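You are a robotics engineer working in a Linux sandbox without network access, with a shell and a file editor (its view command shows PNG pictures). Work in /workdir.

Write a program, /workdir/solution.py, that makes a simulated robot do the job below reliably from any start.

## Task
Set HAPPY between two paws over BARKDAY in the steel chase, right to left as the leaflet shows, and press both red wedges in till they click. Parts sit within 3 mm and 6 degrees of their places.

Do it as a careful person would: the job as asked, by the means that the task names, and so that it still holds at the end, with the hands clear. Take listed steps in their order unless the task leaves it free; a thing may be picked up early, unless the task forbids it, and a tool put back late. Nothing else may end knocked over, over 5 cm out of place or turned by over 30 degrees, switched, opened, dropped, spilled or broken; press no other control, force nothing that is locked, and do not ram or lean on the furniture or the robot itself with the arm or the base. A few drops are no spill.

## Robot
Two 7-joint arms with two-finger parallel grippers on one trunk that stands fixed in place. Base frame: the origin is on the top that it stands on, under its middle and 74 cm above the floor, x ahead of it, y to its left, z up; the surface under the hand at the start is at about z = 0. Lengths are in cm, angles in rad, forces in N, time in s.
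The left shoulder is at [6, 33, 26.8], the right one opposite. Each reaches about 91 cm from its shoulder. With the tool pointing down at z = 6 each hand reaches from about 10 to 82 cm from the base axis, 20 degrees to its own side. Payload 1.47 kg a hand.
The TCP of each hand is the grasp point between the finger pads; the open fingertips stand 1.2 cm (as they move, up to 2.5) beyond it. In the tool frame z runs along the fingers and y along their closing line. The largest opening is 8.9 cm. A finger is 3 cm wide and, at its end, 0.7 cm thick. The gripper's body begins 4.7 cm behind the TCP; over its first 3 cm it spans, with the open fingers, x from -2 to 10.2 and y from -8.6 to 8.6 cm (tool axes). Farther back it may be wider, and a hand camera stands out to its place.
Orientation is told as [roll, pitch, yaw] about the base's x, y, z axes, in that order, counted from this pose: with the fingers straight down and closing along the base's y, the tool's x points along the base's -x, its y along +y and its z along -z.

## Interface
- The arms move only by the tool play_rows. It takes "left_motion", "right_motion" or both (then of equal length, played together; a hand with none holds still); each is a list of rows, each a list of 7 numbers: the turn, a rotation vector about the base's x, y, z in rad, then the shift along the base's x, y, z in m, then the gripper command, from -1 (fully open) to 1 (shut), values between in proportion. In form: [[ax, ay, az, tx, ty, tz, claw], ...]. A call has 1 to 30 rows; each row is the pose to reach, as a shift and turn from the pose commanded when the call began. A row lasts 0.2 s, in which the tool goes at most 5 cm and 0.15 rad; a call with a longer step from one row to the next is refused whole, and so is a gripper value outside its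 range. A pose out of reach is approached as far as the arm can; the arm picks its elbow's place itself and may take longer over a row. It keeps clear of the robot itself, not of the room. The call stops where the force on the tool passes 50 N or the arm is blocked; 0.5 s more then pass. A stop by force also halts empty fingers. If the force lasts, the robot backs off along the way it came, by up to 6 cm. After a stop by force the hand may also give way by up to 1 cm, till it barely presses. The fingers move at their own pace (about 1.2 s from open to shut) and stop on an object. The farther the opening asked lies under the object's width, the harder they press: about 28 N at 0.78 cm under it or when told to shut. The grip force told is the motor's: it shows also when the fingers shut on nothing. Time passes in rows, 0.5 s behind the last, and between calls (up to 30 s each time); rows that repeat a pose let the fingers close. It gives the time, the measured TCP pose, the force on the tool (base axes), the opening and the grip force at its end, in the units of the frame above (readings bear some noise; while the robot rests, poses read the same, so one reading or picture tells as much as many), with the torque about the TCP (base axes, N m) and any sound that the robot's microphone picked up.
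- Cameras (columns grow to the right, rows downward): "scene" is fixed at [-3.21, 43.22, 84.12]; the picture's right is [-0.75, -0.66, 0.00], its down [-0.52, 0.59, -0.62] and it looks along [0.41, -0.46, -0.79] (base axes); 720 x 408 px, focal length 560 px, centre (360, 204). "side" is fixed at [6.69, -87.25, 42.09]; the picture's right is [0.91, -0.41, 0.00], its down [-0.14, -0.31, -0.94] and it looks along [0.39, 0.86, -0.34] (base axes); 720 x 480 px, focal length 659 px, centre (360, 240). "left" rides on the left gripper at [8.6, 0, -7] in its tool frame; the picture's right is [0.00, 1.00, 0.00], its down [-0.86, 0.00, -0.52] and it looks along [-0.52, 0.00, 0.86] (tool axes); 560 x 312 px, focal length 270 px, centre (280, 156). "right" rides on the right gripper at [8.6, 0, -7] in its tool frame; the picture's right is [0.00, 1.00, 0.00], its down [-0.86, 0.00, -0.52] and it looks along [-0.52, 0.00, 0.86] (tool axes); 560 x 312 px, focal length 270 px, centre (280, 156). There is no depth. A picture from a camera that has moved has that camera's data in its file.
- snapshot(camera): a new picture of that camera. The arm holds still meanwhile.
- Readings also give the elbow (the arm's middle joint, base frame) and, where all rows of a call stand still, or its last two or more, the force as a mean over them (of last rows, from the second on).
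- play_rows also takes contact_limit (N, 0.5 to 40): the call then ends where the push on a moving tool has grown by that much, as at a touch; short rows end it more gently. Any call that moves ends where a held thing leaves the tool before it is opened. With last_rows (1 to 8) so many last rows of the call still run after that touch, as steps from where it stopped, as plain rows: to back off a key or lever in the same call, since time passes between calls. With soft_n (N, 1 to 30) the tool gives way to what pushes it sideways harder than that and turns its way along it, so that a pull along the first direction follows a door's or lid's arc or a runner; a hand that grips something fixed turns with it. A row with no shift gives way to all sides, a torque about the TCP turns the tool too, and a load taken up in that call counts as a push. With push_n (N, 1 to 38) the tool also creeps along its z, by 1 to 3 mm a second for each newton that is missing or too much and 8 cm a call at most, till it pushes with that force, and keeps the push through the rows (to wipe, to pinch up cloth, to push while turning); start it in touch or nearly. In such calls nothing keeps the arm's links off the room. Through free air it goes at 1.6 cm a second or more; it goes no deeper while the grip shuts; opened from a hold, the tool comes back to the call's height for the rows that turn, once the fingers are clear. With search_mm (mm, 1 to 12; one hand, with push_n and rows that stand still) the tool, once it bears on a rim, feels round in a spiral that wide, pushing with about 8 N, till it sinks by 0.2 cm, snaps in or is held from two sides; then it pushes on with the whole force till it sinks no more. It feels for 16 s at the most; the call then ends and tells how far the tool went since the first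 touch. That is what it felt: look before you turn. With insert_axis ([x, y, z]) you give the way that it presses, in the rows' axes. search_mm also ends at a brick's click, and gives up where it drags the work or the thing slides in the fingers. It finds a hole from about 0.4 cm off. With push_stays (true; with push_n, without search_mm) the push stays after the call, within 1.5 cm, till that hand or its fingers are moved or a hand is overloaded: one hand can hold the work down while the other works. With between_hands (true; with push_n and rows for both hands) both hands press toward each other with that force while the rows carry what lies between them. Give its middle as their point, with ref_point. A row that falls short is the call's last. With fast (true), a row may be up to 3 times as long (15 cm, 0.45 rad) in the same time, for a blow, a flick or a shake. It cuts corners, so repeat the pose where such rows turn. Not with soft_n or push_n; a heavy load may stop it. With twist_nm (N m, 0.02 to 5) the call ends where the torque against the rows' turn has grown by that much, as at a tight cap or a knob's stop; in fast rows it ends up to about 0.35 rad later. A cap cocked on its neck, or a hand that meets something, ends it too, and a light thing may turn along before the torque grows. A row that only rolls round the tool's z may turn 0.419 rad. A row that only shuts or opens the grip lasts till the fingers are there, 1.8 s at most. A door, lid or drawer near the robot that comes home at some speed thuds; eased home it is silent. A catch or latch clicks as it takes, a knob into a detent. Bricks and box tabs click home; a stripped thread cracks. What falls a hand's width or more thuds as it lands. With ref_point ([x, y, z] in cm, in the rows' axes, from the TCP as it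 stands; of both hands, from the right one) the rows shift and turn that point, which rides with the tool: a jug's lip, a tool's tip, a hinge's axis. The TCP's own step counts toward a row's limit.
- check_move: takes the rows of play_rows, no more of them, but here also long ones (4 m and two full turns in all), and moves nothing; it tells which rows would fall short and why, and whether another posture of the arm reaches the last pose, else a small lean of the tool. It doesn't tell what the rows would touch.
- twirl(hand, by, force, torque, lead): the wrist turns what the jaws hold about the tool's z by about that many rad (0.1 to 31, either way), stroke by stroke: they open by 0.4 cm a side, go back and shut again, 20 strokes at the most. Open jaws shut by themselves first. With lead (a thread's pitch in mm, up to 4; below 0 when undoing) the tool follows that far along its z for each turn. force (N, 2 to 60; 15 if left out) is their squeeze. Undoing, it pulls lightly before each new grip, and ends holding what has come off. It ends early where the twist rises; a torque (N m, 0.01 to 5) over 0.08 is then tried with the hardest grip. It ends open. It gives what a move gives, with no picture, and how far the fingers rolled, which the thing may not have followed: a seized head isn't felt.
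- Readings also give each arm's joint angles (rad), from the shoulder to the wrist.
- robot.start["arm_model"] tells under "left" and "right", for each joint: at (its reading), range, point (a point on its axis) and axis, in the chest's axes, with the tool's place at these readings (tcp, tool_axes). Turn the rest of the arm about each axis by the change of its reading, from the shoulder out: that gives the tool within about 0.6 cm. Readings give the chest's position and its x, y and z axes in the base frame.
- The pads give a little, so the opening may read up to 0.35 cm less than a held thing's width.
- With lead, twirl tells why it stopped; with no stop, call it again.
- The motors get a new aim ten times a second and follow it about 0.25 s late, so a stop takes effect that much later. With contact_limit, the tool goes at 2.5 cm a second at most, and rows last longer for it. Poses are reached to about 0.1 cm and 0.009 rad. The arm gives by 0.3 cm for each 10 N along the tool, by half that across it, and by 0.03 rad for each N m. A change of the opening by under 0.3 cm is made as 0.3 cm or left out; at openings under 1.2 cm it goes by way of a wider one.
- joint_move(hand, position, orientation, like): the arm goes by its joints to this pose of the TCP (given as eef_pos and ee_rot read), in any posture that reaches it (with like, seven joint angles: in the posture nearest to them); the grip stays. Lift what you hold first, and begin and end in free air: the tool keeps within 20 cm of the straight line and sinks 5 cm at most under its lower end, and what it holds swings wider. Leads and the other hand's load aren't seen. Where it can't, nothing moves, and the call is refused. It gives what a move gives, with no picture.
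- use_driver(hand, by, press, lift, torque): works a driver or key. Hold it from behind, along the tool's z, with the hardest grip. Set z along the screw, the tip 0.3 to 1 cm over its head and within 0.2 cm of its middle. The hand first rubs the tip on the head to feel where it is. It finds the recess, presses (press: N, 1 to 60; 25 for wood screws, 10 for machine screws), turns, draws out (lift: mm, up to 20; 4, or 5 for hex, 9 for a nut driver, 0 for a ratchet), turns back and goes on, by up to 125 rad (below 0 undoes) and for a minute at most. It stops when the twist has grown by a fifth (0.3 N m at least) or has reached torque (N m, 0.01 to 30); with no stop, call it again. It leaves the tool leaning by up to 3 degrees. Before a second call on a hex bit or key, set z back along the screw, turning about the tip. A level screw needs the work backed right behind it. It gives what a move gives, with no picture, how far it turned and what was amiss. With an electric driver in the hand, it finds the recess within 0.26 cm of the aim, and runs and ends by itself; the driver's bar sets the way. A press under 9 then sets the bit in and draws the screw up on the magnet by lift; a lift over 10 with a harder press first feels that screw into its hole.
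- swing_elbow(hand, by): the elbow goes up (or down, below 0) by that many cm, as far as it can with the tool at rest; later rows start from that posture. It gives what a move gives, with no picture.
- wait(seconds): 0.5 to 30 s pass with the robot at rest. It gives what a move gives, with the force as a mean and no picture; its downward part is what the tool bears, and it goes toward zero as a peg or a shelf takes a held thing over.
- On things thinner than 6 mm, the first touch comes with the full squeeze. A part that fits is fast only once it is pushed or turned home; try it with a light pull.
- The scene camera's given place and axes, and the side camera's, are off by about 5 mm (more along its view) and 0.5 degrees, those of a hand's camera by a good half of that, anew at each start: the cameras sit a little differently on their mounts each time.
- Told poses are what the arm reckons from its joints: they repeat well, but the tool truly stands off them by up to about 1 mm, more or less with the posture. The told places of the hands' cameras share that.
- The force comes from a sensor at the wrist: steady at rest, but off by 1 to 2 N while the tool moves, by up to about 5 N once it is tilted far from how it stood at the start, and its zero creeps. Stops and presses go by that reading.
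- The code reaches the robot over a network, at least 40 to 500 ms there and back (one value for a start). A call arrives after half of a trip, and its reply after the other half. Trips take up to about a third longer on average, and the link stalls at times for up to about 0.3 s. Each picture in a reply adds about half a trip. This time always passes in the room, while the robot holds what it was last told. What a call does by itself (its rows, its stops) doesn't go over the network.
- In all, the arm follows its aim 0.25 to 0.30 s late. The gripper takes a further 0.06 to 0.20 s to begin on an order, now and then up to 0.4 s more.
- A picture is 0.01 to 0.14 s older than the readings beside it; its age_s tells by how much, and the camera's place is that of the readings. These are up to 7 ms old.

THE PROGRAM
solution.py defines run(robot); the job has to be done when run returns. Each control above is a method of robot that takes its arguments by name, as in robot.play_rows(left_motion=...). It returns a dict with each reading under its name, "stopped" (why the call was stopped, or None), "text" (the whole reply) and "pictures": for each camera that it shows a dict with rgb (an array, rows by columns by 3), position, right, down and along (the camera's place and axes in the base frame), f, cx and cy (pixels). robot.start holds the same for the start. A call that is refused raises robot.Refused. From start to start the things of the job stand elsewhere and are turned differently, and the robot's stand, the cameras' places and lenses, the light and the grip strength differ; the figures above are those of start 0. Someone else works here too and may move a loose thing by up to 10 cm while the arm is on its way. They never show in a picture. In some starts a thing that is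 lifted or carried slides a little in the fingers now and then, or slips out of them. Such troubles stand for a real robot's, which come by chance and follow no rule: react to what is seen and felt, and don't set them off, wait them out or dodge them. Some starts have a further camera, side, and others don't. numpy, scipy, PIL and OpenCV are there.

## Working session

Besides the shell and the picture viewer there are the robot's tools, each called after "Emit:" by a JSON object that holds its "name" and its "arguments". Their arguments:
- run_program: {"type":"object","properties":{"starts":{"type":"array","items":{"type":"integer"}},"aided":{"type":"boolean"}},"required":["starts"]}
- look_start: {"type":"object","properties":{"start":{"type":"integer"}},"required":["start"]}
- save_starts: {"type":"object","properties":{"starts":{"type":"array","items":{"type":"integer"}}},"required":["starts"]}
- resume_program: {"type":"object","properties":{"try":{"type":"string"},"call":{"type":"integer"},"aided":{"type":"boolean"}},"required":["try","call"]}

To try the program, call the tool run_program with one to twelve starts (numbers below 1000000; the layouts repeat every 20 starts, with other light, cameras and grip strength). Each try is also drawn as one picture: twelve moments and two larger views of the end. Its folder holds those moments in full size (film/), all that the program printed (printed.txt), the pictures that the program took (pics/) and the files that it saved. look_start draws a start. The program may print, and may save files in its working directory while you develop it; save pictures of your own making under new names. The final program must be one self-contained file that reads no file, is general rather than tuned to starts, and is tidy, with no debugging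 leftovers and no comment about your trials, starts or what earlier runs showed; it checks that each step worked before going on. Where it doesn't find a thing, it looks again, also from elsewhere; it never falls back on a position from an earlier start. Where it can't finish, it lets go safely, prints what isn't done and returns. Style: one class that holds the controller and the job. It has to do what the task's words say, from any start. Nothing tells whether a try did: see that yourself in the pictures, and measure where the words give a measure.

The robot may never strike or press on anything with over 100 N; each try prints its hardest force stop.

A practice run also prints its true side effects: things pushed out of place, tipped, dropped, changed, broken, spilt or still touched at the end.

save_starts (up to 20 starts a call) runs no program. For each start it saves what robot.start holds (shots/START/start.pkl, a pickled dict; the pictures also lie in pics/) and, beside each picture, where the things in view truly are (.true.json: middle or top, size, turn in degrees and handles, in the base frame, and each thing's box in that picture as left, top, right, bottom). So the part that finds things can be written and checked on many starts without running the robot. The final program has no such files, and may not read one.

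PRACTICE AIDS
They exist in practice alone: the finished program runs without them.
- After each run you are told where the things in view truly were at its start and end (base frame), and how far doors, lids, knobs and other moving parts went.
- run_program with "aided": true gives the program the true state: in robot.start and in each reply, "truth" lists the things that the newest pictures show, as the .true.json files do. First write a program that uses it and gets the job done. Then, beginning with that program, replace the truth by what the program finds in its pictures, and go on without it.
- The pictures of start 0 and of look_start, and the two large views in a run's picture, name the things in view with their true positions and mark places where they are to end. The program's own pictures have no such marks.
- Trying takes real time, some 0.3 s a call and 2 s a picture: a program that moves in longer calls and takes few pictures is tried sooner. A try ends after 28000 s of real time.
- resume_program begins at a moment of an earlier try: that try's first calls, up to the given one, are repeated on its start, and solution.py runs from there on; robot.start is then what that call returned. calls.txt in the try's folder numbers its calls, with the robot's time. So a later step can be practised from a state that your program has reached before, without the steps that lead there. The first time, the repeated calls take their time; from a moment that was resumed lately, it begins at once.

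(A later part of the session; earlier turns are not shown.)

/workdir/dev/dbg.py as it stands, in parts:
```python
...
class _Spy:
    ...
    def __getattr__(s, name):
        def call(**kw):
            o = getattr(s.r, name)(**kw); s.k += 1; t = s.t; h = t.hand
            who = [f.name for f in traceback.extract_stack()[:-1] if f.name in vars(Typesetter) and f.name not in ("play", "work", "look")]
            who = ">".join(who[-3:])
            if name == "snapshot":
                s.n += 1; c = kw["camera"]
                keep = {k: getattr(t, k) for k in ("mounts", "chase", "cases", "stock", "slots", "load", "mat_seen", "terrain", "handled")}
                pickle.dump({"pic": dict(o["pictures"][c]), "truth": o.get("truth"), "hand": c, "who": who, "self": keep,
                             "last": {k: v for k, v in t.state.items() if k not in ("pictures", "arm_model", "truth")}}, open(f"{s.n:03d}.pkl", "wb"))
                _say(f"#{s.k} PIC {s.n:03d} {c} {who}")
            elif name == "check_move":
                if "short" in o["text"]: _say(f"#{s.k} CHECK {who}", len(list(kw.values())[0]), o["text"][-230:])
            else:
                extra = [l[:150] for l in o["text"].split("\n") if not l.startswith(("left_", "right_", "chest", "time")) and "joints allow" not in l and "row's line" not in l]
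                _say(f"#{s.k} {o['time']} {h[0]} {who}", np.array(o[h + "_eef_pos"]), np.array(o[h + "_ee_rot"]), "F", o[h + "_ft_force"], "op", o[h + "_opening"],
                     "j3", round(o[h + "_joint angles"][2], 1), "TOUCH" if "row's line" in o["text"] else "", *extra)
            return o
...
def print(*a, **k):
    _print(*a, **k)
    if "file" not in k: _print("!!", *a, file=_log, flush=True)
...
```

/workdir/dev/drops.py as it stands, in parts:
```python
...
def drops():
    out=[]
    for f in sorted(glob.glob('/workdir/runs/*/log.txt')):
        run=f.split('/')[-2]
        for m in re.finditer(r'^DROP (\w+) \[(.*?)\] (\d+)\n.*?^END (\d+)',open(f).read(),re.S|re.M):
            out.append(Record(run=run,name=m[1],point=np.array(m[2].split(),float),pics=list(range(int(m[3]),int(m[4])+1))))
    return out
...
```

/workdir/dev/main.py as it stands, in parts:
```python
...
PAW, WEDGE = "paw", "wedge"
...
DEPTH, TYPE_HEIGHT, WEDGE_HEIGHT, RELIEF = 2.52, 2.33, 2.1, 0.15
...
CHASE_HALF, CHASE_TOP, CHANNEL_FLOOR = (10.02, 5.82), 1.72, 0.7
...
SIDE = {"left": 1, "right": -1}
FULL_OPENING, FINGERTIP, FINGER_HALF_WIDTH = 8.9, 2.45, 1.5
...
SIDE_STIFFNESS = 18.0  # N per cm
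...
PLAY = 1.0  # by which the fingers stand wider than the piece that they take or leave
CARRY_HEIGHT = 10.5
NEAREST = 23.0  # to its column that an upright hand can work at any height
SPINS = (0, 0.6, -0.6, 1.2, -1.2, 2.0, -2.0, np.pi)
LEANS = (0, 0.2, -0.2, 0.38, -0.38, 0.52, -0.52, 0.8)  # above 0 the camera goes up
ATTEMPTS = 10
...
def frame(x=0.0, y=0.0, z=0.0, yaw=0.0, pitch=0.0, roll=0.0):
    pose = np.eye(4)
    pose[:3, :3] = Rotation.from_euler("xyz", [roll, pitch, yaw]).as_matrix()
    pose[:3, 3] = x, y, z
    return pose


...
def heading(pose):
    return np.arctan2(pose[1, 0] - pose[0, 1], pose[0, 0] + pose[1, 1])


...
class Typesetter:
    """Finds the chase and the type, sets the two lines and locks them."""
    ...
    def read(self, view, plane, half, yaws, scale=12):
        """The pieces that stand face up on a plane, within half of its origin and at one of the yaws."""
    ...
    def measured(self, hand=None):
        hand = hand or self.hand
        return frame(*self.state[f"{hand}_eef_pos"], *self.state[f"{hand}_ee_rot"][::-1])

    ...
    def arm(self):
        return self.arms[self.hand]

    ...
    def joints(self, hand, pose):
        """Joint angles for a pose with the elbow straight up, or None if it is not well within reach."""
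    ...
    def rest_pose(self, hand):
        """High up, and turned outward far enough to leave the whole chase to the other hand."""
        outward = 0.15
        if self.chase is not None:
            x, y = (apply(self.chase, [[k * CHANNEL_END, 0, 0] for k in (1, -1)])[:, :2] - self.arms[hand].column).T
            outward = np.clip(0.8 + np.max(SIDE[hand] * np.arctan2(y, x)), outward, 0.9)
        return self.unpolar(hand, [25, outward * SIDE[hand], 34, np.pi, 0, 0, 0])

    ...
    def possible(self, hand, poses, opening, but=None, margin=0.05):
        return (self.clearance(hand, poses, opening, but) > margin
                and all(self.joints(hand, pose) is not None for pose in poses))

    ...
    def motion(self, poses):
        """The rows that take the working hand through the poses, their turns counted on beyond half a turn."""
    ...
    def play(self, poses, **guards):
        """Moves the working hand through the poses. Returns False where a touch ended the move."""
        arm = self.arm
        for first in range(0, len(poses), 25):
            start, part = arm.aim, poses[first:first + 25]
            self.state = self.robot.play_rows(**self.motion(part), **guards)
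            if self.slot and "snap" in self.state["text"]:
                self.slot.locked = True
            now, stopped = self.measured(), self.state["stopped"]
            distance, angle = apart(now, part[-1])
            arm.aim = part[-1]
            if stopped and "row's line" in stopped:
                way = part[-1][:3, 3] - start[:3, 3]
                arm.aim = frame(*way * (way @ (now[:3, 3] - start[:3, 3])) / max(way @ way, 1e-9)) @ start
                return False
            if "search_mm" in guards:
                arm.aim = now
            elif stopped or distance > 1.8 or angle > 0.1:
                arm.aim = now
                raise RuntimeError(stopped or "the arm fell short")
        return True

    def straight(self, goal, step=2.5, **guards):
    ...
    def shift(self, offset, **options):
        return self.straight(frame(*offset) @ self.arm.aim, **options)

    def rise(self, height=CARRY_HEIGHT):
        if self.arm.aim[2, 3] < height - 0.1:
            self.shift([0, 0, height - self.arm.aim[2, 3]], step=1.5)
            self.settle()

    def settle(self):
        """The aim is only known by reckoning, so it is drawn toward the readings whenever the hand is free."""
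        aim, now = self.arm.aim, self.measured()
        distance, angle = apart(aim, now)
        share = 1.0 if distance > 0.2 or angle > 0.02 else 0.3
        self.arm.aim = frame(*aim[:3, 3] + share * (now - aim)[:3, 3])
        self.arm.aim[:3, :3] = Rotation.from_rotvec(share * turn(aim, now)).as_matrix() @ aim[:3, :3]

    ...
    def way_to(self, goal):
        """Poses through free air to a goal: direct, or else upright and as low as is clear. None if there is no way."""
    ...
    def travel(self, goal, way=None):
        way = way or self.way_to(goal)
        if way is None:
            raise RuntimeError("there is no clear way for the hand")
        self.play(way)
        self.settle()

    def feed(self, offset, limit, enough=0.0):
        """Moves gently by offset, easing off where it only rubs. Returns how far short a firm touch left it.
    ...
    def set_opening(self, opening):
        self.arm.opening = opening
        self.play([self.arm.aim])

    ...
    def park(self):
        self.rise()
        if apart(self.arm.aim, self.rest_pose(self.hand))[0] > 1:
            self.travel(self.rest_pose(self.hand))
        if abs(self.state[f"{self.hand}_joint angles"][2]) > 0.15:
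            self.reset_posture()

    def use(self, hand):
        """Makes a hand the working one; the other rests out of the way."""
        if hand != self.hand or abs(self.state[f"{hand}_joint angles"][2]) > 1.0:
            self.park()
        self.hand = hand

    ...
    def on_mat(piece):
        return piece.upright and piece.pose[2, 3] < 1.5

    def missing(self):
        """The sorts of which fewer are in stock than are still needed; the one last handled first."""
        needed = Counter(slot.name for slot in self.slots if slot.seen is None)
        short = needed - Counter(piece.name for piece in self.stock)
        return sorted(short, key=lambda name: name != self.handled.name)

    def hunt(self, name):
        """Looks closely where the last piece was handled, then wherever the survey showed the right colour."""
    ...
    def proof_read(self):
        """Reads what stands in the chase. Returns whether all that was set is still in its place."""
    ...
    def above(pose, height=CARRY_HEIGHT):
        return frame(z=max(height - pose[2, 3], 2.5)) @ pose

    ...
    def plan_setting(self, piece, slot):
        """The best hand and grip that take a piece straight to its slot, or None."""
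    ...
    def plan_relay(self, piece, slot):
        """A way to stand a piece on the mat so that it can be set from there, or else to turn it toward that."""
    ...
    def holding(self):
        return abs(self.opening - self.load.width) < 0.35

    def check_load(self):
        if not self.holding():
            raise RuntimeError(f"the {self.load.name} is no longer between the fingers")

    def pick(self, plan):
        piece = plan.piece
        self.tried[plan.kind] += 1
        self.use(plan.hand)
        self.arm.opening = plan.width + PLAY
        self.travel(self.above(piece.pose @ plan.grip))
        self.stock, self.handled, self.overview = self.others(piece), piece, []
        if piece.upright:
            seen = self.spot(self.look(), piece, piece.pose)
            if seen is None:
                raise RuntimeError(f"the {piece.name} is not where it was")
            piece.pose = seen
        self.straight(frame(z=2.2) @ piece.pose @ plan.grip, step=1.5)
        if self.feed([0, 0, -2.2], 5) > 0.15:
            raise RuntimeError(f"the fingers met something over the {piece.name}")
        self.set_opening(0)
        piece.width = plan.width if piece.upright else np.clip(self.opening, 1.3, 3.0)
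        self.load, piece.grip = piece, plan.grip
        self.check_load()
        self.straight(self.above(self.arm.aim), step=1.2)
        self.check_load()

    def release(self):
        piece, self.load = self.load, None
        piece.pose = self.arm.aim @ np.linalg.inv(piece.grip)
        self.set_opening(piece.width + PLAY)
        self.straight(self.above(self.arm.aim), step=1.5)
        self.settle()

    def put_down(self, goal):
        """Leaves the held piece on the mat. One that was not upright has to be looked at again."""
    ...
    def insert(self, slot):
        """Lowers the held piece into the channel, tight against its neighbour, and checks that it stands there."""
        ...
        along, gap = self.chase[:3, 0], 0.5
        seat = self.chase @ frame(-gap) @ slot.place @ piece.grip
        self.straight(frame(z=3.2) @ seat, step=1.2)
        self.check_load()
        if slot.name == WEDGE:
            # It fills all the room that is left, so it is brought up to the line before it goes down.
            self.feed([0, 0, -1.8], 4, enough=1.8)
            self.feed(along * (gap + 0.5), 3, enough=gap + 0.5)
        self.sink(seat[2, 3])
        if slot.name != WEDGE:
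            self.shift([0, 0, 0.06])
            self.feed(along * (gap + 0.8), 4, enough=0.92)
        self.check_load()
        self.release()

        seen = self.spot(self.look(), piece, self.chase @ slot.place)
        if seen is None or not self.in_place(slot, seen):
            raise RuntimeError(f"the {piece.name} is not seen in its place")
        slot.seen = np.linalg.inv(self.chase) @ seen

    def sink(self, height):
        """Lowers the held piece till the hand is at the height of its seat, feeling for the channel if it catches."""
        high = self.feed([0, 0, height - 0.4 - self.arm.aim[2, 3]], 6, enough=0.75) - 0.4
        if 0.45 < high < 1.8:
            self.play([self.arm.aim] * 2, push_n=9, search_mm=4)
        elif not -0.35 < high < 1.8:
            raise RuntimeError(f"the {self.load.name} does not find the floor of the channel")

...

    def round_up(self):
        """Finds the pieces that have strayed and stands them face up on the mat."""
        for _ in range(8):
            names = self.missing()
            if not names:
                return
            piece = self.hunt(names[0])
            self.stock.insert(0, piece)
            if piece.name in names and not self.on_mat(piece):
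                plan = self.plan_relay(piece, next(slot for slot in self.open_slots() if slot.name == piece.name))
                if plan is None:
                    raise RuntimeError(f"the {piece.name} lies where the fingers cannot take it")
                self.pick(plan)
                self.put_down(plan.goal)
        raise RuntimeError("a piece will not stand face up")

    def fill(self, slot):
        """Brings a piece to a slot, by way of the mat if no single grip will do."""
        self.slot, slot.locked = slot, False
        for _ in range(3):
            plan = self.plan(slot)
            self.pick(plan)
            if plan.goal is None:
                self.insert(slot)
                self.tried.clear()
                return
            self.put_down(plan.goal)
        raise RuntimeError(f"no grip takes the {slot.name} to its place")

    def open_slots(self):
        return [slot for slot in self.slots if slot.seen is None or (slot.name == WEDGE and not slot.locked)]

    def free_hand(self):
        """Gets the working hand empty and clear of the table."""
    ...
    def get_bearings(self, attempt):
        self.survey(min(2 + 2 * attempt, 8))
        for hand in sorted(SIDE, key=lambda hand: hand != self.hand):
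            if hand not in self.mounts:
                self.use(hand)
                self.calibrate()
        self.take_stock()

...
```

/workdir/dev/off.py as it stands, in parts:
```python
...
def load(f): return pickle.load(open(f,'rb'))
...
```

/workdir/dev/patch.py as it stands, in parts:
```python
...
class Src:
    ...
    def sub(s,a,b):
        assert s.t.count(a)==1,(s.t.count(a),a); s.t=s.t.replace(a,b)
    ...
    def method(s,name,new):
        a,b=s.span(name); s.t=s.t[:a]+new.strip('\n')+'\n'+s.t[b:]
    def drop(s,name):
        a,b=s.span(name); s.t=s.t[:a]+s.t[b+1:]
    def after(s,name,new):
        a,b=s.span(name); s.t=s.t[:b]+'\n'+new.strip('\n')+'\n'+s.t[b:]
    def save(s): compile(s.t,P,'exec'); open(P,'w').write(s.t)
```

```bash
cd /workdir && sed -n 515,535p runs/019_start22/log.txt | cut -c1-200; echo; python - <<'E'
import glob,re
for f in sorted(glob.glob('runs/01[3-9]*/log.txt')):
    L=open(f).read().split('\n')
    for i,l in enumerate(L):
        if 'insert' in l and 'PIC' in l and i+2<len(L) and 'wedge' in L[i+1] and 'spot' in L[i+2] and 'release' in L[i-1] and '019' in f:
            print(f[5:16], L[i+2].strip())
            for x in L[i-9:i-1]:
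                if x.startswith('#'): print('     ',x[x.index('['):130])
E
```

```text
   feed left 0.0
#415 735.0 r fill>pick>set_opening [32.71  2.34  6.04] [-0.   -0.   -1.19] F [0.2, 0.2, 1.0] op 2.56 j3 0.1 
#416 736.6 r fill>pick>straight [32.72  2.29 10.47] [-0.01 -0.   -1.19] F [0.5, 0.0, 0.5] op 2.56 j3 0.1 
#418 741.6 r fill>insert>travel [ 41.9  -17.84  10.49] [-0.01  0.    3.02] F [0.2, 0.0, 0.5] op 2.56 j3 -0.1 
#419 PIC 078 right compose>fill>insert
   chase [ 0.03 -0.03  0.   -0.17]
#420 743.2 r fill>insert>straight [ 42.41 -17.85   7.55] [0.   0.01 3.03] F [0.2, -0.1, 0.7] op 2.56 j3 -0.1 
#421 745.8 r feed>shift>straight [ 42.35 -17.89   5.75] [0.   0.01 3.02] F [0.4, -0.1, 0.6] op 2.56 j3 -0.1 
   feed left 0.0
#422 749.1 r feed>shift>straight [ 41.58 -17.73   5.84] [-0.    0.01  3.02] F [2.4, -0.5, 0.7] op 2.56 j3 -0.1 TOUCH
   feed left 0.19
#423 751.6 r feed>shift>straight [ 41.63 -17.72   4.5 ] [-0.    0.01  3.02] F [2.1, 0.0, 1.7] op 2.56 j3 -0.1 TOUCH
   feed left 0.53
#424 752.6 r insert>release>set_opening [ 41.52 -17.79   4.46] [-0.    0.01  3.02] F [0.3, -0.1, 0.7] op 3.53 j3 -0.1 
#425 754.2 r insert>release>straight [ 41.58 -17.75  10.48] [-0.    0.01  3.02] F [0.1, -0.1, 0.6] op 3.53 j3 -0.1 
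#426 PIC 079 right compose>fill>insert
   read wedge:0.98/0.94 paw:0.87/0.99
   spot [-0.24 -0.03  0.    0.57]
#428 759.2 r find_chase>view_of>travel [ 33.15 -20.42  16.68] [ 0.    0.32 -1.69] F [0.2, -0.2, 0.5] op 3.53 j3 -0.5 
#429 PIC 080 right proof_read>find_chase>view_of
   chase [-0.15  0.05  0.   -0.04]

019_start22 spot [-0.24 -0.03  0.    0.57]
      [ 42.41 -17.85   7.55] [0.   0.01 3.03] F [0.2, -0.1, 0.7] op 2.56 j3 -0.1 
      [ 42.35 -17.89   5.75] [0.   0.01 3.02] F [0.4, -0.1, 0.6] op 2.56 j3 -0.1 
      [ 41.58 -17.73   5.84] [-0.    0.01  3.02] F [2.4, -0.5, 0.7] op 2.56 j3 -0.1 TOUCH
      [ 41.63 -17.72   4.5 ] [-0.    0.01  3.02] F [2.1, 0.0, 1.7] op 2.56 j3 -0.1 TOUCH
      [ 41.52 -17.79   4.46] [-0.    0.01  3.02] F [0.3, -0.1, 0.7] op 3.53 j3 -0.1 
019_start22 spot [-0.17  0.08  0.    1.64]
      [ 42.51 -17.89   7.53] [ 0.   -0.   -0.12] F [-0.5, 0.0, 0.2] op 2.52 j3 0.2 
      [ 42.49 -17.92   5.81] [ 0.    0.   -0.12] F [-0.4, -0.1, 0.4] op 2.52 j3 0.2 
      [ 41.87 -17.8    5.81] [ 0.   -0.   -0.12] F [1.8, -0.2, 0.4] op 2.52 j3 0.2 TOUCH
      [ 41.91 -17.77   4.6 ] [ 0.   -0.   -0.12] F [1.3, 0.0, 0.8] op 2.52 j3 0.2 TOUCH
      [ 41.83 -17.87   4.59] [ 0.   -0.   -0.12] F [-0.1, -0.1, 0.4] op 3.53 j3 0.2 
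019_start22 spot [ 0.02 -0.01  0.    2.  ]
      [ 42.88 -13.12   7.56] [0.   0.   3.02] F [-0.3, 0.3, 0.1] op 2.52 j3 0.6 
      [ 42.92 -13.14   5.8 ] [0.   0.   3.02] F [-0.4, 0.1, 0.3] op 2.52 j3 0.6 
      [ 42.25 -13.04   5.89] [0.   0.01 3.02] F [1.5, -0.1, 0.3] op 2.52 j3 0.6 TOUCH
      [ 42.3  -13.     4.48] [0.   0.01 3.02] F [0.9, 0.0, 1.4] op 2.52 j3 0.6 TOUCH
      [ 42.18 -13.07   4.49] [0.   0.01 3.02] F [-0.2, 0.1, 0.5] op 3.53 j3 0.6 
019_start23 spot [-0.66 -0.07  0.    0.19]
      [29.45  5.23  7.53] [ 0.    0.   -1.58] F [0.3, -0.5, -1.0] op 2.52 j3 0.4 
      [29.46  5.25  5.75] [ 0.   -0.   -1.58] F [0.2, -0.3, -1.1] op 2.52 j3 0.4 
      [29.42  4.55  5.82] [ 0.    0.01 -1.58] F [0.3, 1.4, -0.8] op 2.52 j3 0.4 TOUCH
      [29.43  4.59  4.47] [ 0.    0.01 -1.58] F [-0.1, 0.6, 0.5] op 2.52 j3 0.4 TOUCH
      [29.42  4.5   4.44] [ 0.    0.01 -1.58] F [0.5, -0.3, -0.6] op 3.51 j3 0.4 
019_start23 spot [-0.17  0.12  0.    0.09]
      [29.29  5.45  7.58] [ 0.   -0.01  1.57] F [-0.7, -0.2, -0.4] op 2.52 j3 0.8 
      [29.3   5.43  5.78] [ 0.   -0.01  1.57] F [-0.2, 0.1, -0.2] op 2.52 j3 0.8 
      [29.28  4.75  5.77] [ 0.   -0.01  1.57] F [-0.6, 1.8, 0.1] op 2.52 j3 0.8 TOUCH
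      [29.35  4.78  4.53] [ 0.   -0.01  1.57] F [-0.6, 1.9, 0.8] op 2.52 j3 0.8 TOUCH
      [29.27  4.77  4.52] [ 0.   -0.01  1.57] F [-0.2, 0.2, -0.2] op 3.51 j3 0.8 
019_start23 spot [0.   0.04 0.   0.54]
      [24.66  4.56  5.87] [-0.   -0.   -1.57] F [0.1, 1.3, -0.8] op 2.52 j3 0.4 TOUCH
      [24.7   4.63  5.39] [-0.   -0.   -1.57] F [0.3, 0.2, -0.2] op 2.52 j3 0.4 TOUCH
      [24.74  4.55  5.42] [-0.    0.   -1.57] F [0.1, 1.7, -0.8] op 2.52 j3 0.4 
      [24.62  4.54  4.47] [-0.    0.   -1.57] F [-0.1, 2.2, -0.3] op 2.52 j3 0.4 TOUCH
      [24.69  4.42  4.49] [-0.   -0.   -1.57] F [0.2, -0.9, -1.4] op 3.51 j3 0.4 
019_start24 spot [-0.02 -0.02  0.    0.4 ]
      [ 20.63 -23.62   7.6 ] [0.01 0.   1.61] F [0.2, 0.1, 0.1] op 2.52 j3 2.6 
      [ 20.67 -23.64   5.79] [0.01 0.   1.61] F [0.3, 0.1, 0.2] op 2.52 j3 2.7 
      [ 20.55 -22.9    5.87] [0.   0.   1.61] F [0.2, -1.7, 0.2] op 2.52 j3 2.6 TOUCH
      [ 20.61 -22.96   4.55] [ 0.   -0.    1.61] F [0.1, -1.0, 1.5] op 2.52 j3 2.6 TOUCH
      [ 20.61 -22.95   4.54] [ 0.   -0.    1.61] F [0.1, 0.4, 0.4] op 3.52 j3 2.6 
019_start24 spot [ 0.02 -0.16  0.   -0.56]
      [ 25.34 -23.47   7.58] [ 0.   -0.    1.62] F [0.2, 0.4, 0.9] op 2.52 j3 2.5 
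      [ 25.32 -23.47   5.75] [ 0.   -0.    1.62] F [0.3, 0.5, 0.8] op 2.52 j3 2.5 
      [ 25.3  -22.68   5.86] [-0.    0.    1.63] F [0.1, -1.6, 0.6] op 2.52 j3 2.5 TOUCH
      [ 25.38 -22.72   4.58] [-0.    0.    1.63] F [0.7, -0.8, 1.7] op 2.52 j3 2.5 TOUCH
      [ 25.31 -22.62   4.56] [-0.    0.    1.63] F [0.3, 0.3, 0.9] op 3.52 j3 2.5 
019_start28 spot [ 0.   -0.07  0.   -0.5 ]
      [30.18  5.2   7.6 ] [-0.    0.   -1.18] F [-0.2, 0.5, -0.5] op 2.52 j3 1.3 
      [30.24  5.18  5.74] [-0.    0.   -1.18] F [0.0, 0.3, -0.4] op 2.52 j3 1.2 
      [30.44  4.64  5.84] [-0.    0.   -1.18] F [-0.5, 2.0, -0.3] op 2.52 j3 1.3 TOUCH
      [30.44  4.67  4.52] [-0.    0.   -1.18] F [-0.8, 1.7, 0.1] op 2.52 j3 1.2 TOUCH
      [30.45  4.62  4.52] [-0.    0.   -1.18] F [0.0, 0.2, -0.4] op 3.51 j3 1.2 
019_start28 spot [0.03 0.06 0.   0.6 ]
      [26.03  2.74  5.83] [ 0.   -0.   -1.19] F [-0.7, 2.4, -0.5] op 2.52 j3 0.7 TOUCH
      [26.03  2.75  5.34] [ 0.   -0.   -1.19] F [-1.0, 2.5, 0.7] op 2.52 j3 0.7 TOUCH
      [26.04  2.75  5.34] [ 0.   -0.   -1.19] F [-0.9, 2.5, 0.3] op 2.52 j3 0.7 
      [26.01  2.78  5.28] [ 0.   -0.   -1.19] F [-1.0, 1.9, -0.1] op 2.52 j3 0.7 TOUCH
      [25.85  2.95  4.45] [ 0.02 -0.03 -1.15] F [-0.9, 0.7, 0.5] op 2.52 j3 0.7  the right tool went since
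      [25.86  2.95  4.45] [ 0.02 -0.03 -1.15] F [-0.2, 0.3, -0.6] op 3.51 j3 0.7 
019_start32 spot [ 0.02 -0.05  0.   -0.33]
      [21.82 -6.96  7.53] [-0.    0.   -1.48] F [-0.7, 0.3, -0.2] op 2.52 j3 0.3 
      [21.84 -6.98  5.76] [-0.    0.   -1.48] F [-0.8, 0.4, -0.4] op 2.52 j3 0.3 
      [21.97 -7.64  5.84] [-0.    0.01 -1.47] F [-0.9, 2.1, 0.2] op 2.52 j3 0.3 TOUCH
      [21.93 -7.61  4.48] [-0.    0.01 -1.47] F [-0.7, 1.6, 0.4] op 2.52 j3 0.3 TOUCH
      [21.88 -7.7   4.46] [-0.    0.01 -1.47] F [-0.6, 0.2, -0.3] op 3.52 j3 0.3 
019_start32 spot [ 0.02  0.04 -0.    0.24]
      [17.05 -7.42  7.59] [ 0.    0.   -1.48] F [-0.4, -0.2, -0.2] op 2.52 j3 0.3 
      [17.07 -7.38  5.74] [ 0.    0.   -1.48] F [-0.7, -0.4, -0.5] op 2.52 j3 0.3 
      [17.18 -8.03  5.86] [ 0.    0.   -1.48] F [-0.6, 1.6, -0.2] op 2.52 j3 0.3 TOUCH
      [17.14 -7.99  4.67] [ 0.    0.   -1.48] F [0.3, 1.0, 0.8] op 2.52 j3 0.3 TOUCH
      [17.1  -8.1   4.65] [ 0.    0.   -1.48] F [-0.2, -0.1, -0.4] op 3.52 j3 0.3 
019_start33 spot [-0.12  0.02  0.    1.57]
      [ 28.68 -11.26   7.53] [-0.   -0.    1.73] F [0.2, 1.1, 0.3] op 2.53 j3 0.8 
      [ 28.71 -11.24   5.74] [-0.   -0.    1.73] F [0.4, 1.2, 0.2] op 2.53 j3 0.8 
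      [ 28.93 -11.95   5.8 ] [-0.   -0.    1.73] F [-0.3, 3.2, 0.2] op 2.53 j3 0.8 TOUCH
      [ 28.9  -11.92   4.5 ] [-0.   -0.    1.73] F [0.3, 2.4, 0.0] op 2.53 j3 0.9 TOUCH
      [ 28.97 -12.     4.49] [-0.   -0.    1.73] F [0.1, 1.1, 0.2] op 3.52 j3 0.9 
019_start33 spot [-0.21  0.07  0.    1.69]
      [ 24.08 -11.99   7.54] [ 0.   -0.    1.73] F [0.0, 1.1, 0.2] op 2.53 j3 0.8 
      [ 24.05 -12.     5.77] [ 0.   -0.    1.73] F [-0.2, 1.4, 0.1] op 2.53 j3 0.9 
      [ 24.24 -12.71   5.77] [ 0.   -0.01  1.73] F [-0.5, 3.0, 0.3] op 2.53 j3 0.9 TOUCH
      [ 24.24 -12.68   4.47] [ 0.   -0.01  1.73] F [-0.8, 2.8, 0.4] op 2.53 j3 0.9 TOUCH
      [ 24.24 -12.74   4.44] [ 0.   -0.01  1.73] F [-0.2, 1.1, 0.4] op 3.52 j3 0.9 
```

```bash
cd /workdir && cp dev/main.py dev/main_v3b.py && cat dev/patch.py && export PYTHONPATH=dev:$PYTHONPATH && python - <<'E'
from patch import Src
s=Src()
s.sub("""            elif stopped or distance > 1.8 or angle > 0.1:""",
"""            elif stopped or distance > 1.8 + np.linalg.norm(self.force) / 10 or angle > 0.1:""")
s.sub("""        self.sink(seat[2, 3])
        if slot.name != WEDGE:
            self.shift([0, 0, 0.06])
            self.feed(along * (gap + 0.8), 4, enough=0.92)
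        self.check_load()
        self.release()
""","""        self.sink(seat[2, 3])
        self.check_load()
        if slot.name == WEDGE:
            self.press(slot)
        else:
            self.shift([0, 0, 0.06])
            self.feed(along * (gap + 0.8), 4, enough=0.92)
        self.release()
""")
s.method("lock", '''
    def press(self, slot):
        """Presses straight down, step by step, till the wedge clicks or the force is at its limit; then eases off."""
        start, idle = self.arm.aim, self.force
        for _ in range(24):
            push = self.force - idle
            if push[2] > PRESS_LIMIT or (slot.locked and push[2] > 10):
                break
            self.shift([*np.clip(0.7 * push[:2] / SIDE_STIFFNESS, -0.1, 0.1), -0.15 if push[2] < 25 else -0.1])
        self.straight(start, step=0.4)

    def lock(self, slot):
        """Presses a wedge that has not clicked yet with the shut fingertips."""
        self.slot, top = slot, CHANNEL_FLOOR + WEDGE_HEIGHT + FINGERTIP
        options = [(hand, frame(slot.place[0, 3] - back, slot.place[1, 3], top, yaw))
                   for back, yaws in ((0.25, (np.pi / 2, -np.pi / 2)), (1.1, (0, np.pi)))
                   for hand in sorted(SIDE, key=lambda hand: hand != self.hand) for yaw in yaws]
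        for hand, local in options:
            if self.possible(hand, [self.chase @ frame(z=0.4) @ local, self.above(self.chase @ local)], 0):
                break
        else:
            raise RuntimeError("a wedge is out of reach")
        self.use(hand)
        self.check_lines()
        self.arm.opening = 0
        self.travel(self.above(self.chase @ local))
        self.straight(frame(z=1.2) @ self.chase @ local)
        self.feed([0, 0, -1.6], 3, enough=1.6)
        self.press(slot)
        self.rise()
        self.set_opening(4.0)
        if not slot.locked:
            raise RuntimeError("a wedge did not click")
''')
s.sub("CARRY_HEIGHT = 10.5\n","CARRY_HEIGHT = 10.5\nPRESS_LIMIT = 42.0  # N\n")
s.after("proof_read", '''
    def check_lines(self):
        if not self.proof_read():
            raise RuntimeError("the lines are not as they were set")
''')
s.sub("""    def pick(self, plan):
        piece = plan.piece
        self.tried[plan.kind] += 1
        self.use(plan.hand)
        self.arm.opening = plan.width + PLAY
        self.travel(self.above(piece.pose @ plan.grip))
""","""    def approach(self, plan):
        \"\"\"Brings the hand over the piece of a plan. Returns False if there is no way there.\"\"\"
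        self.tried[plan.kind] += 1
        self.use(plan.hand)
        self.arm.opening = plan.width + PLAY
        way = self.way_to(self.above(plan.piece.pose @ plan.grip))
        if way:
            self.travel(way[-1], way)
        return bool(way)

    def pick(self, plan):
        piece = plan.piece
""")
s.method("round_up", '''
    def round_up(self):
        """Finds the pieces that have strayed and stands them face up on the mat."""
        for _ in range(8):
            names = self.missing()
            if not names:
                return
            piece = self.hunt(names[0])
            self.stock.insert(0, piece)
            if piece.name in names and not self.on_mat(piece):
                slot = next(slot for slot in self.open_slots() if slot.name == piece.name)
                plan = self.take(lambda: self.plan_relay(piece, slot), piece.name)
                self.put_down(plan.goal)
        raise RuntimeError("a piece will not stand face up")
''')
s.method("fill", '''
    def fill(self, slot):
        """Brings a piece to a slot, by way of the mat if no single grip will do."""
        self.slot, slot.locked = slot, False
        for _ in range(3):
            plan = self.take(lambda: self.plan(slot), slot.name)
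            if plan.goal is None:
                self.insert(slot)
                self.tried.clear()
                return
            self.put_down(plan.goal)
        raise RuntimeError(f"no grip takes the {slot.name} to its place")
''')
s.drop("approach")
s.method("plan", '''
    def plan(self, slot, pieces):
        """How to take one of the pieces: straight to the slot if it stands face up and a grip allows, else by the mat."""
        for piece in pieces:
            plan = (piece.upright and self.plan_setting(piece, slot)) or self.plan_relay(piece, slot)
            if plan:
                return plan
        raise RuntimeError(f"no {slot.name} is within reach")
''')
s.save()
E
grep -n "def pick" -A24 dev/main.py
```

```text
import re
P='/workdir/dev/main.py'
class Src:
    def __init__(s): s.t=open(P).read()
    def sub(s,a,b):
        assert s.t.count(a)==1,(s.t.count(a),a); s.t=s.t.replace(a,b)
    def span(s,name):
        m=re.search(r'(    @\w+\n)?    def %s\(.*?(?=\n    def |\n    @|\n    # ---|\n\ndef run)'%name,s.t,re.S); assert m,name; return m.span()
    def method(s,name,new):
        a,b=s.span(name); s.t=s.t[:a]+new.strip('\n')+'\n'+s.t[b:]
    def drop(s,name):
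        a,b=s.span(name); s.t=s.t[:a]+s.t[b+1:]
    def after(s,name,new):
        a,b=s.span(name); s.t=s.t[:b]+'\n'+new.strip('\n')+'\n'+s.t[b:]
    def save(s): compile(s.t,P,'exec'); open(P,'w').write(s.t)
1229:    def pick(self, plan):
1230-        piece = plan.piece
1231-        self.stock, self.handled, self.overview = self.others(piece), piece, []
1232-        if piece.upright:
1233-            seen = self.spot(self.look(), piece, piece.pose)
1234-            if seen is None:
1235-                raise RuntimeError(f"the {piece.name} is not where it was")
1236-            piece.pose = seen
1237-        self.straight(frame(z=2.2) @ piece.pose @ plan.grip, step=1.5)
1238-        if self.feed([0, 0, -2.2], 5) > 0.15:
1239-            raise RuntimeError(f"the fingers met something over the {piece.name}")
1240-        self.set_opening(0)
1241-        piece.width = plan.width if piece.upright else np.clip(self.opening, 1.3, 3.0)
1242-        self.load, piece.grip = piece, plan.grip
1243-        self.check_load()
1244-        self.straight(self.above(self.arm.aim), step=1.2)
1245-        self.check_load()
1246-
1247-    def release(self):
1248-        piece, self.load = self.load, None
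1249-        piece.pose = self.arm.aim @ np.linalg.inv(piece.grip)
1250-        self.set_opening(piece.width + PLAY)
1251-        self.straight(self.above(self.arm.aim), step=1.5)
1252-        self.settle()
1253-
```

```bash
cd /workdir && export PYTHONPATH=dev:$PYTHONPATH && python - <<'E'
from patch import Src
s=Src()
s.method("plan", '''
    def plan(self, slot, stray):
        """How to take the piece for a slot: straight there if a grip allows. A stray goes to the mat first."""
        for piece in [stray] if stray else self.stock:
            if piece.name == slot.name:
                plan = (not stray and self.plan_setting(piece, slot)) or self.plan_relay(piece, slot)
                if plan:
                    return plan
        raise RuntimeError(f"no {slot.name} lies where the fingers can take it")
''')
s.sub("""    def pick(self, plan):
""",'''    def fetch(self, slot, stray=None):
        """Picks up a piece for a slot, by the first plan that has a clear way to it. Returns that plan."""
        for _ in range(4):
            plan = self.plan(slot, stray)
            self.tried[plan.kind] += 1
            self.use(plan.hand)
            self.arm.opening = plan.width + PLAY
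            way = self.way_to(self.above(plan.piece.pose @ plan.grip))
            if way:
                self.follow(way)
                self.pick(plan)
                return plan
        raise RuntimeError(f"there is no clear way to the {slot.name}")

    def pick(self, plan):
''')
s.method("travel", '''
    def follow(self, way):
        self.play(way)
        self.settle()

    def travel(self, goal):
        way = self.way_to(goal)
        if way is None:
            raise RuntimeError("there is no clear way for the hand")
        self.follow(way)
''')
s.t=s.t.replace("self.travel(pose, way)","self.follow(way)")
s.sub("""                plan = self.take(lambda: self.plan_relay(piece, slot), piece.name)
                self.put_down(plan.goal)
""","""                self.put_down(self.fetch(slot, piece).goal)
""")
s.sub("plan = self.take(lambda: self.plan(slot), slot.name)","plan = self.fetch(slot)")
s.method("reset_posture", '''
    def reset_posture(self):
        """Brings the working arm to its rest pose with the elbow straight up, where the robot allows it."""
        goal = self.rest_pose(self.hand)
        with suppress(self.robot.Refused):
            self.state = self.robot.joint_move(
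                hand=self.hand, position=goal[:3, 3].tolist(), orientation=[0.0, 0.0, float(heading(goal))],
                like=self.joints(self.hand, goal).tolist())
            self.arm.aim = goal
''')
s.sub("from itertools import","from contextlib import suppress\nfrom itertools import")
s.method("compose", '''
    def compose(self, attempt):
        """Takes stock, sets and locks whatever is still open, and checks the result."""
        self.free_hand()
        self.get_bearings(attempt)
        self.round_up()
        for slot in self.slots:
            if slot.seen is None:
                if slot.name == WEDGE:
                    self.check_lines()
                self.fill(slot)
            if slot.name == WEDGE and not slot.locked:
                self.lock(slot)
        self.check_lines()

    def withdraw(self):
        """Lowers anything that is still held till it stands on something, lets go and parks the arm."""
        if self.load and self.holding():
            drop = self.arm.aim[2, 3]
            self.feed([0, 0, -drop], 3, enough=drop)
            self.release()
        self.park()

    def succeeds(self, step, *arguments):
        try:
            step(*arguments)
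        except (RuntimeError, ValueError, self.robot.Refused) as trouble:
            print(f"Setback: {trouble}")
            return False
        return True
''')
s.method("work", '''
    def work(self):
        self.succeeds(self.wake)
        if not any(self.succeeds(self.compose, attempt) for attempt in range(ATTEMPTS)):
            self.succeeds(self.free_hand)
        self.succeeds(self.withdraw)
        for slot in self.open_slots():
            print(f"Not done: the {slot.name} in line {1 if slot.place[1, 3] > 0 else 2}")
''')
s.save()
E
sed -i 's/("play", "work", "look")/("play", "work", "look", "succeeds", "follow", "shift", "straight")/' dev/dbg.py; cat dev/ex9.py; grep -n "t.plan\|\.plan(" dev/*.py | grep -v main
```

```text
def run(robot):
    spy = _Spy(robot); t = Typesetter(spy); spy.t = t
    rng = np.random.default_rng(int(robot.start["left_eef_pos"][0] * 100))
    try:
        t.wake(); t.get_bearings()
        k = int(rng.integers(2, 6))
        while sum(s.seen is not None for s in t.slots) < k:
            t.advance(t.open_slots()[0])
    except Exception:
        _say(traceback.format_exc()); print("ENDED early"); return
    t.slot = None
    mat = t.free_spots(t.stock[0])
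    targets = [t.chase @ frame(6 + rng.uniform(-2, 2), rng.uniform(-3.5, 3.5)), t.chase @ frame(-6 + rng.uniform(-2, 2), rng.uniform(-3.5, 3.5)),
               frame(*mat[0]), frame(*mat[60])]
    targets += [c @ frame(x + rng.uniform(-2, 2), rng.uniform(-4, 4)) for x in (-6.5, 6.5) for c in t.cases]
    for target in targets:
        try:
            order = [t.stock[i] for i in rng.permutation(len(t.stock))]
            plan = None
            for piece in order:
                for plan in t.holds(piece)[:2]:
                    if plan.width == DEPTH: break
                else: plan = None
                if plan is None: continue
                plan.grip = t.setting_grip(piece, 0 if plan.grip[0, 0] > 0 else np.pi)
                goals = [frame(*target[:2, 3], CARRY_HEIGHT, y) for y in rng.uniform(-3, 3, 8)]
                goals = [g for g in goals if t.possible(plan.hand, [g], 4)]
                if goals: break
                plan = None
            if plan is None: print("no plan"); continue
            t.pick(plan)
            t.travel(goals[0])
            a = rng.uniform(0, 6.28); v = rng.choice([0.0, 1.0, 2.0]) * np.array([np.cos(a), np.sin(a), 0])
            if not t.possible(t.hand, [frame(*v * j) @ goals[0] for j in (-3, 3)], 4): v = v * 0
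            t.straight(frame(*-3 * v) @ goals[0])
            s0 = t.arm.aim
            rows = [[0, 0, 0, *(v * j / 100), 1 if j < 2 else 0.1] for j in (1, 2, 3, 4, 5, 5)]
            t.load = None
            t.state = spy.play_rows(**{t.hand + "_motion": np.array(rows).tolist()})
            t.arm.aim = t.measured(); t.arm.opening = 4.0
            t.set_opening(4.0)
            point = np.r_[target[:2, 3], 2.5]
            _say("DROP", piece.name, point, spy.n + 1)
            start = t.polar(t.hand, frame(*point))[1]
            rounds = [0.8, 2.3, 3.9, 5.4]
            if t.polar(t.hand, t.arm.aim)[3] > np.pi: rounds.reverse()
            t.view_of(point, [heading(t.arm.aim) + k for k in SPINS], 22)
            for twist in rounds:
                for far, skew, pitch in product((0, 6), (0, 0.3, -0.3), (-0.35, -0.1)):
                    pose = t.vantage(point, start + twist + skew, 19 + far, pitch)
                    way = t.possible(t.hand, [pose], 6, None, 1.0) and t.way_to(pose)
                    if way:
                        t.travel(pose, way); t.look(); break
            _say("END", spy.n)
        except Exception as e:
            print("failed", str(e)[:80])
            t.load = None
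            try: t.set_opening(4.0); t.rise()
            except Exception: pass
dev/plans.py:39:            q=t.plan(slot); t.stock=t.others(q.piece); slot.seen=slot.place
```

```bash
cd /workdir && sed -i 's/q=t.plan(slot)/q=t.plan(slot,None)/' dev/plans.py && cat > dev/drop.py <<'E'

ATTEMPTS = 22
_travel = Typesetter.travel
def _dropping(self, goal):
    if not hasattr(self, "rng"):
        self.rng = np.random.default_rng(int(self.robot.start["left_eef_pos"][0] * 100))
        self.drops = {int(self.rng.integers(1, 6)), int(self.rng.integers(6, 10)), int(self.rng.integers(10, 14)), int(self.rng.integers(14, 16))}
    k = [s is self.slot for s in self.slots].index(True) if self.slot else None
    if sys._getframe(1).f_code.co_name == "insert" and k in self.drops:
        self.drops.remove(k)
        way = self.way_to(goal)
        n = int(self.rng.integers(min(5, len(way) - 1), len(way)))
        if n > 5: self.play(way[:n - 5])
        rows = self.motion(way[max(n - 5, 0):n + 1])
        for r in list(rows.values())[0][-3:]: r[6] = 0.0
        self.state = self.robot.play_rows(**rows)
        self.arm.aim = self.measured() if self.state["stopped"] else way[n]
        self.set_opening(4.4); self.set_opening(0)
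        raise RuntimeError(f"TEST DROP of {self.load.name} at {np.round(self.arm.aim[:2, 3])}")
    _travel(self, goal)
Typesetter.travel = _dropping
E
cat dev/main.py dev/dbg.py dev/drop.py > solution.py && python -c "import solution"
```

```text
(no output)
```

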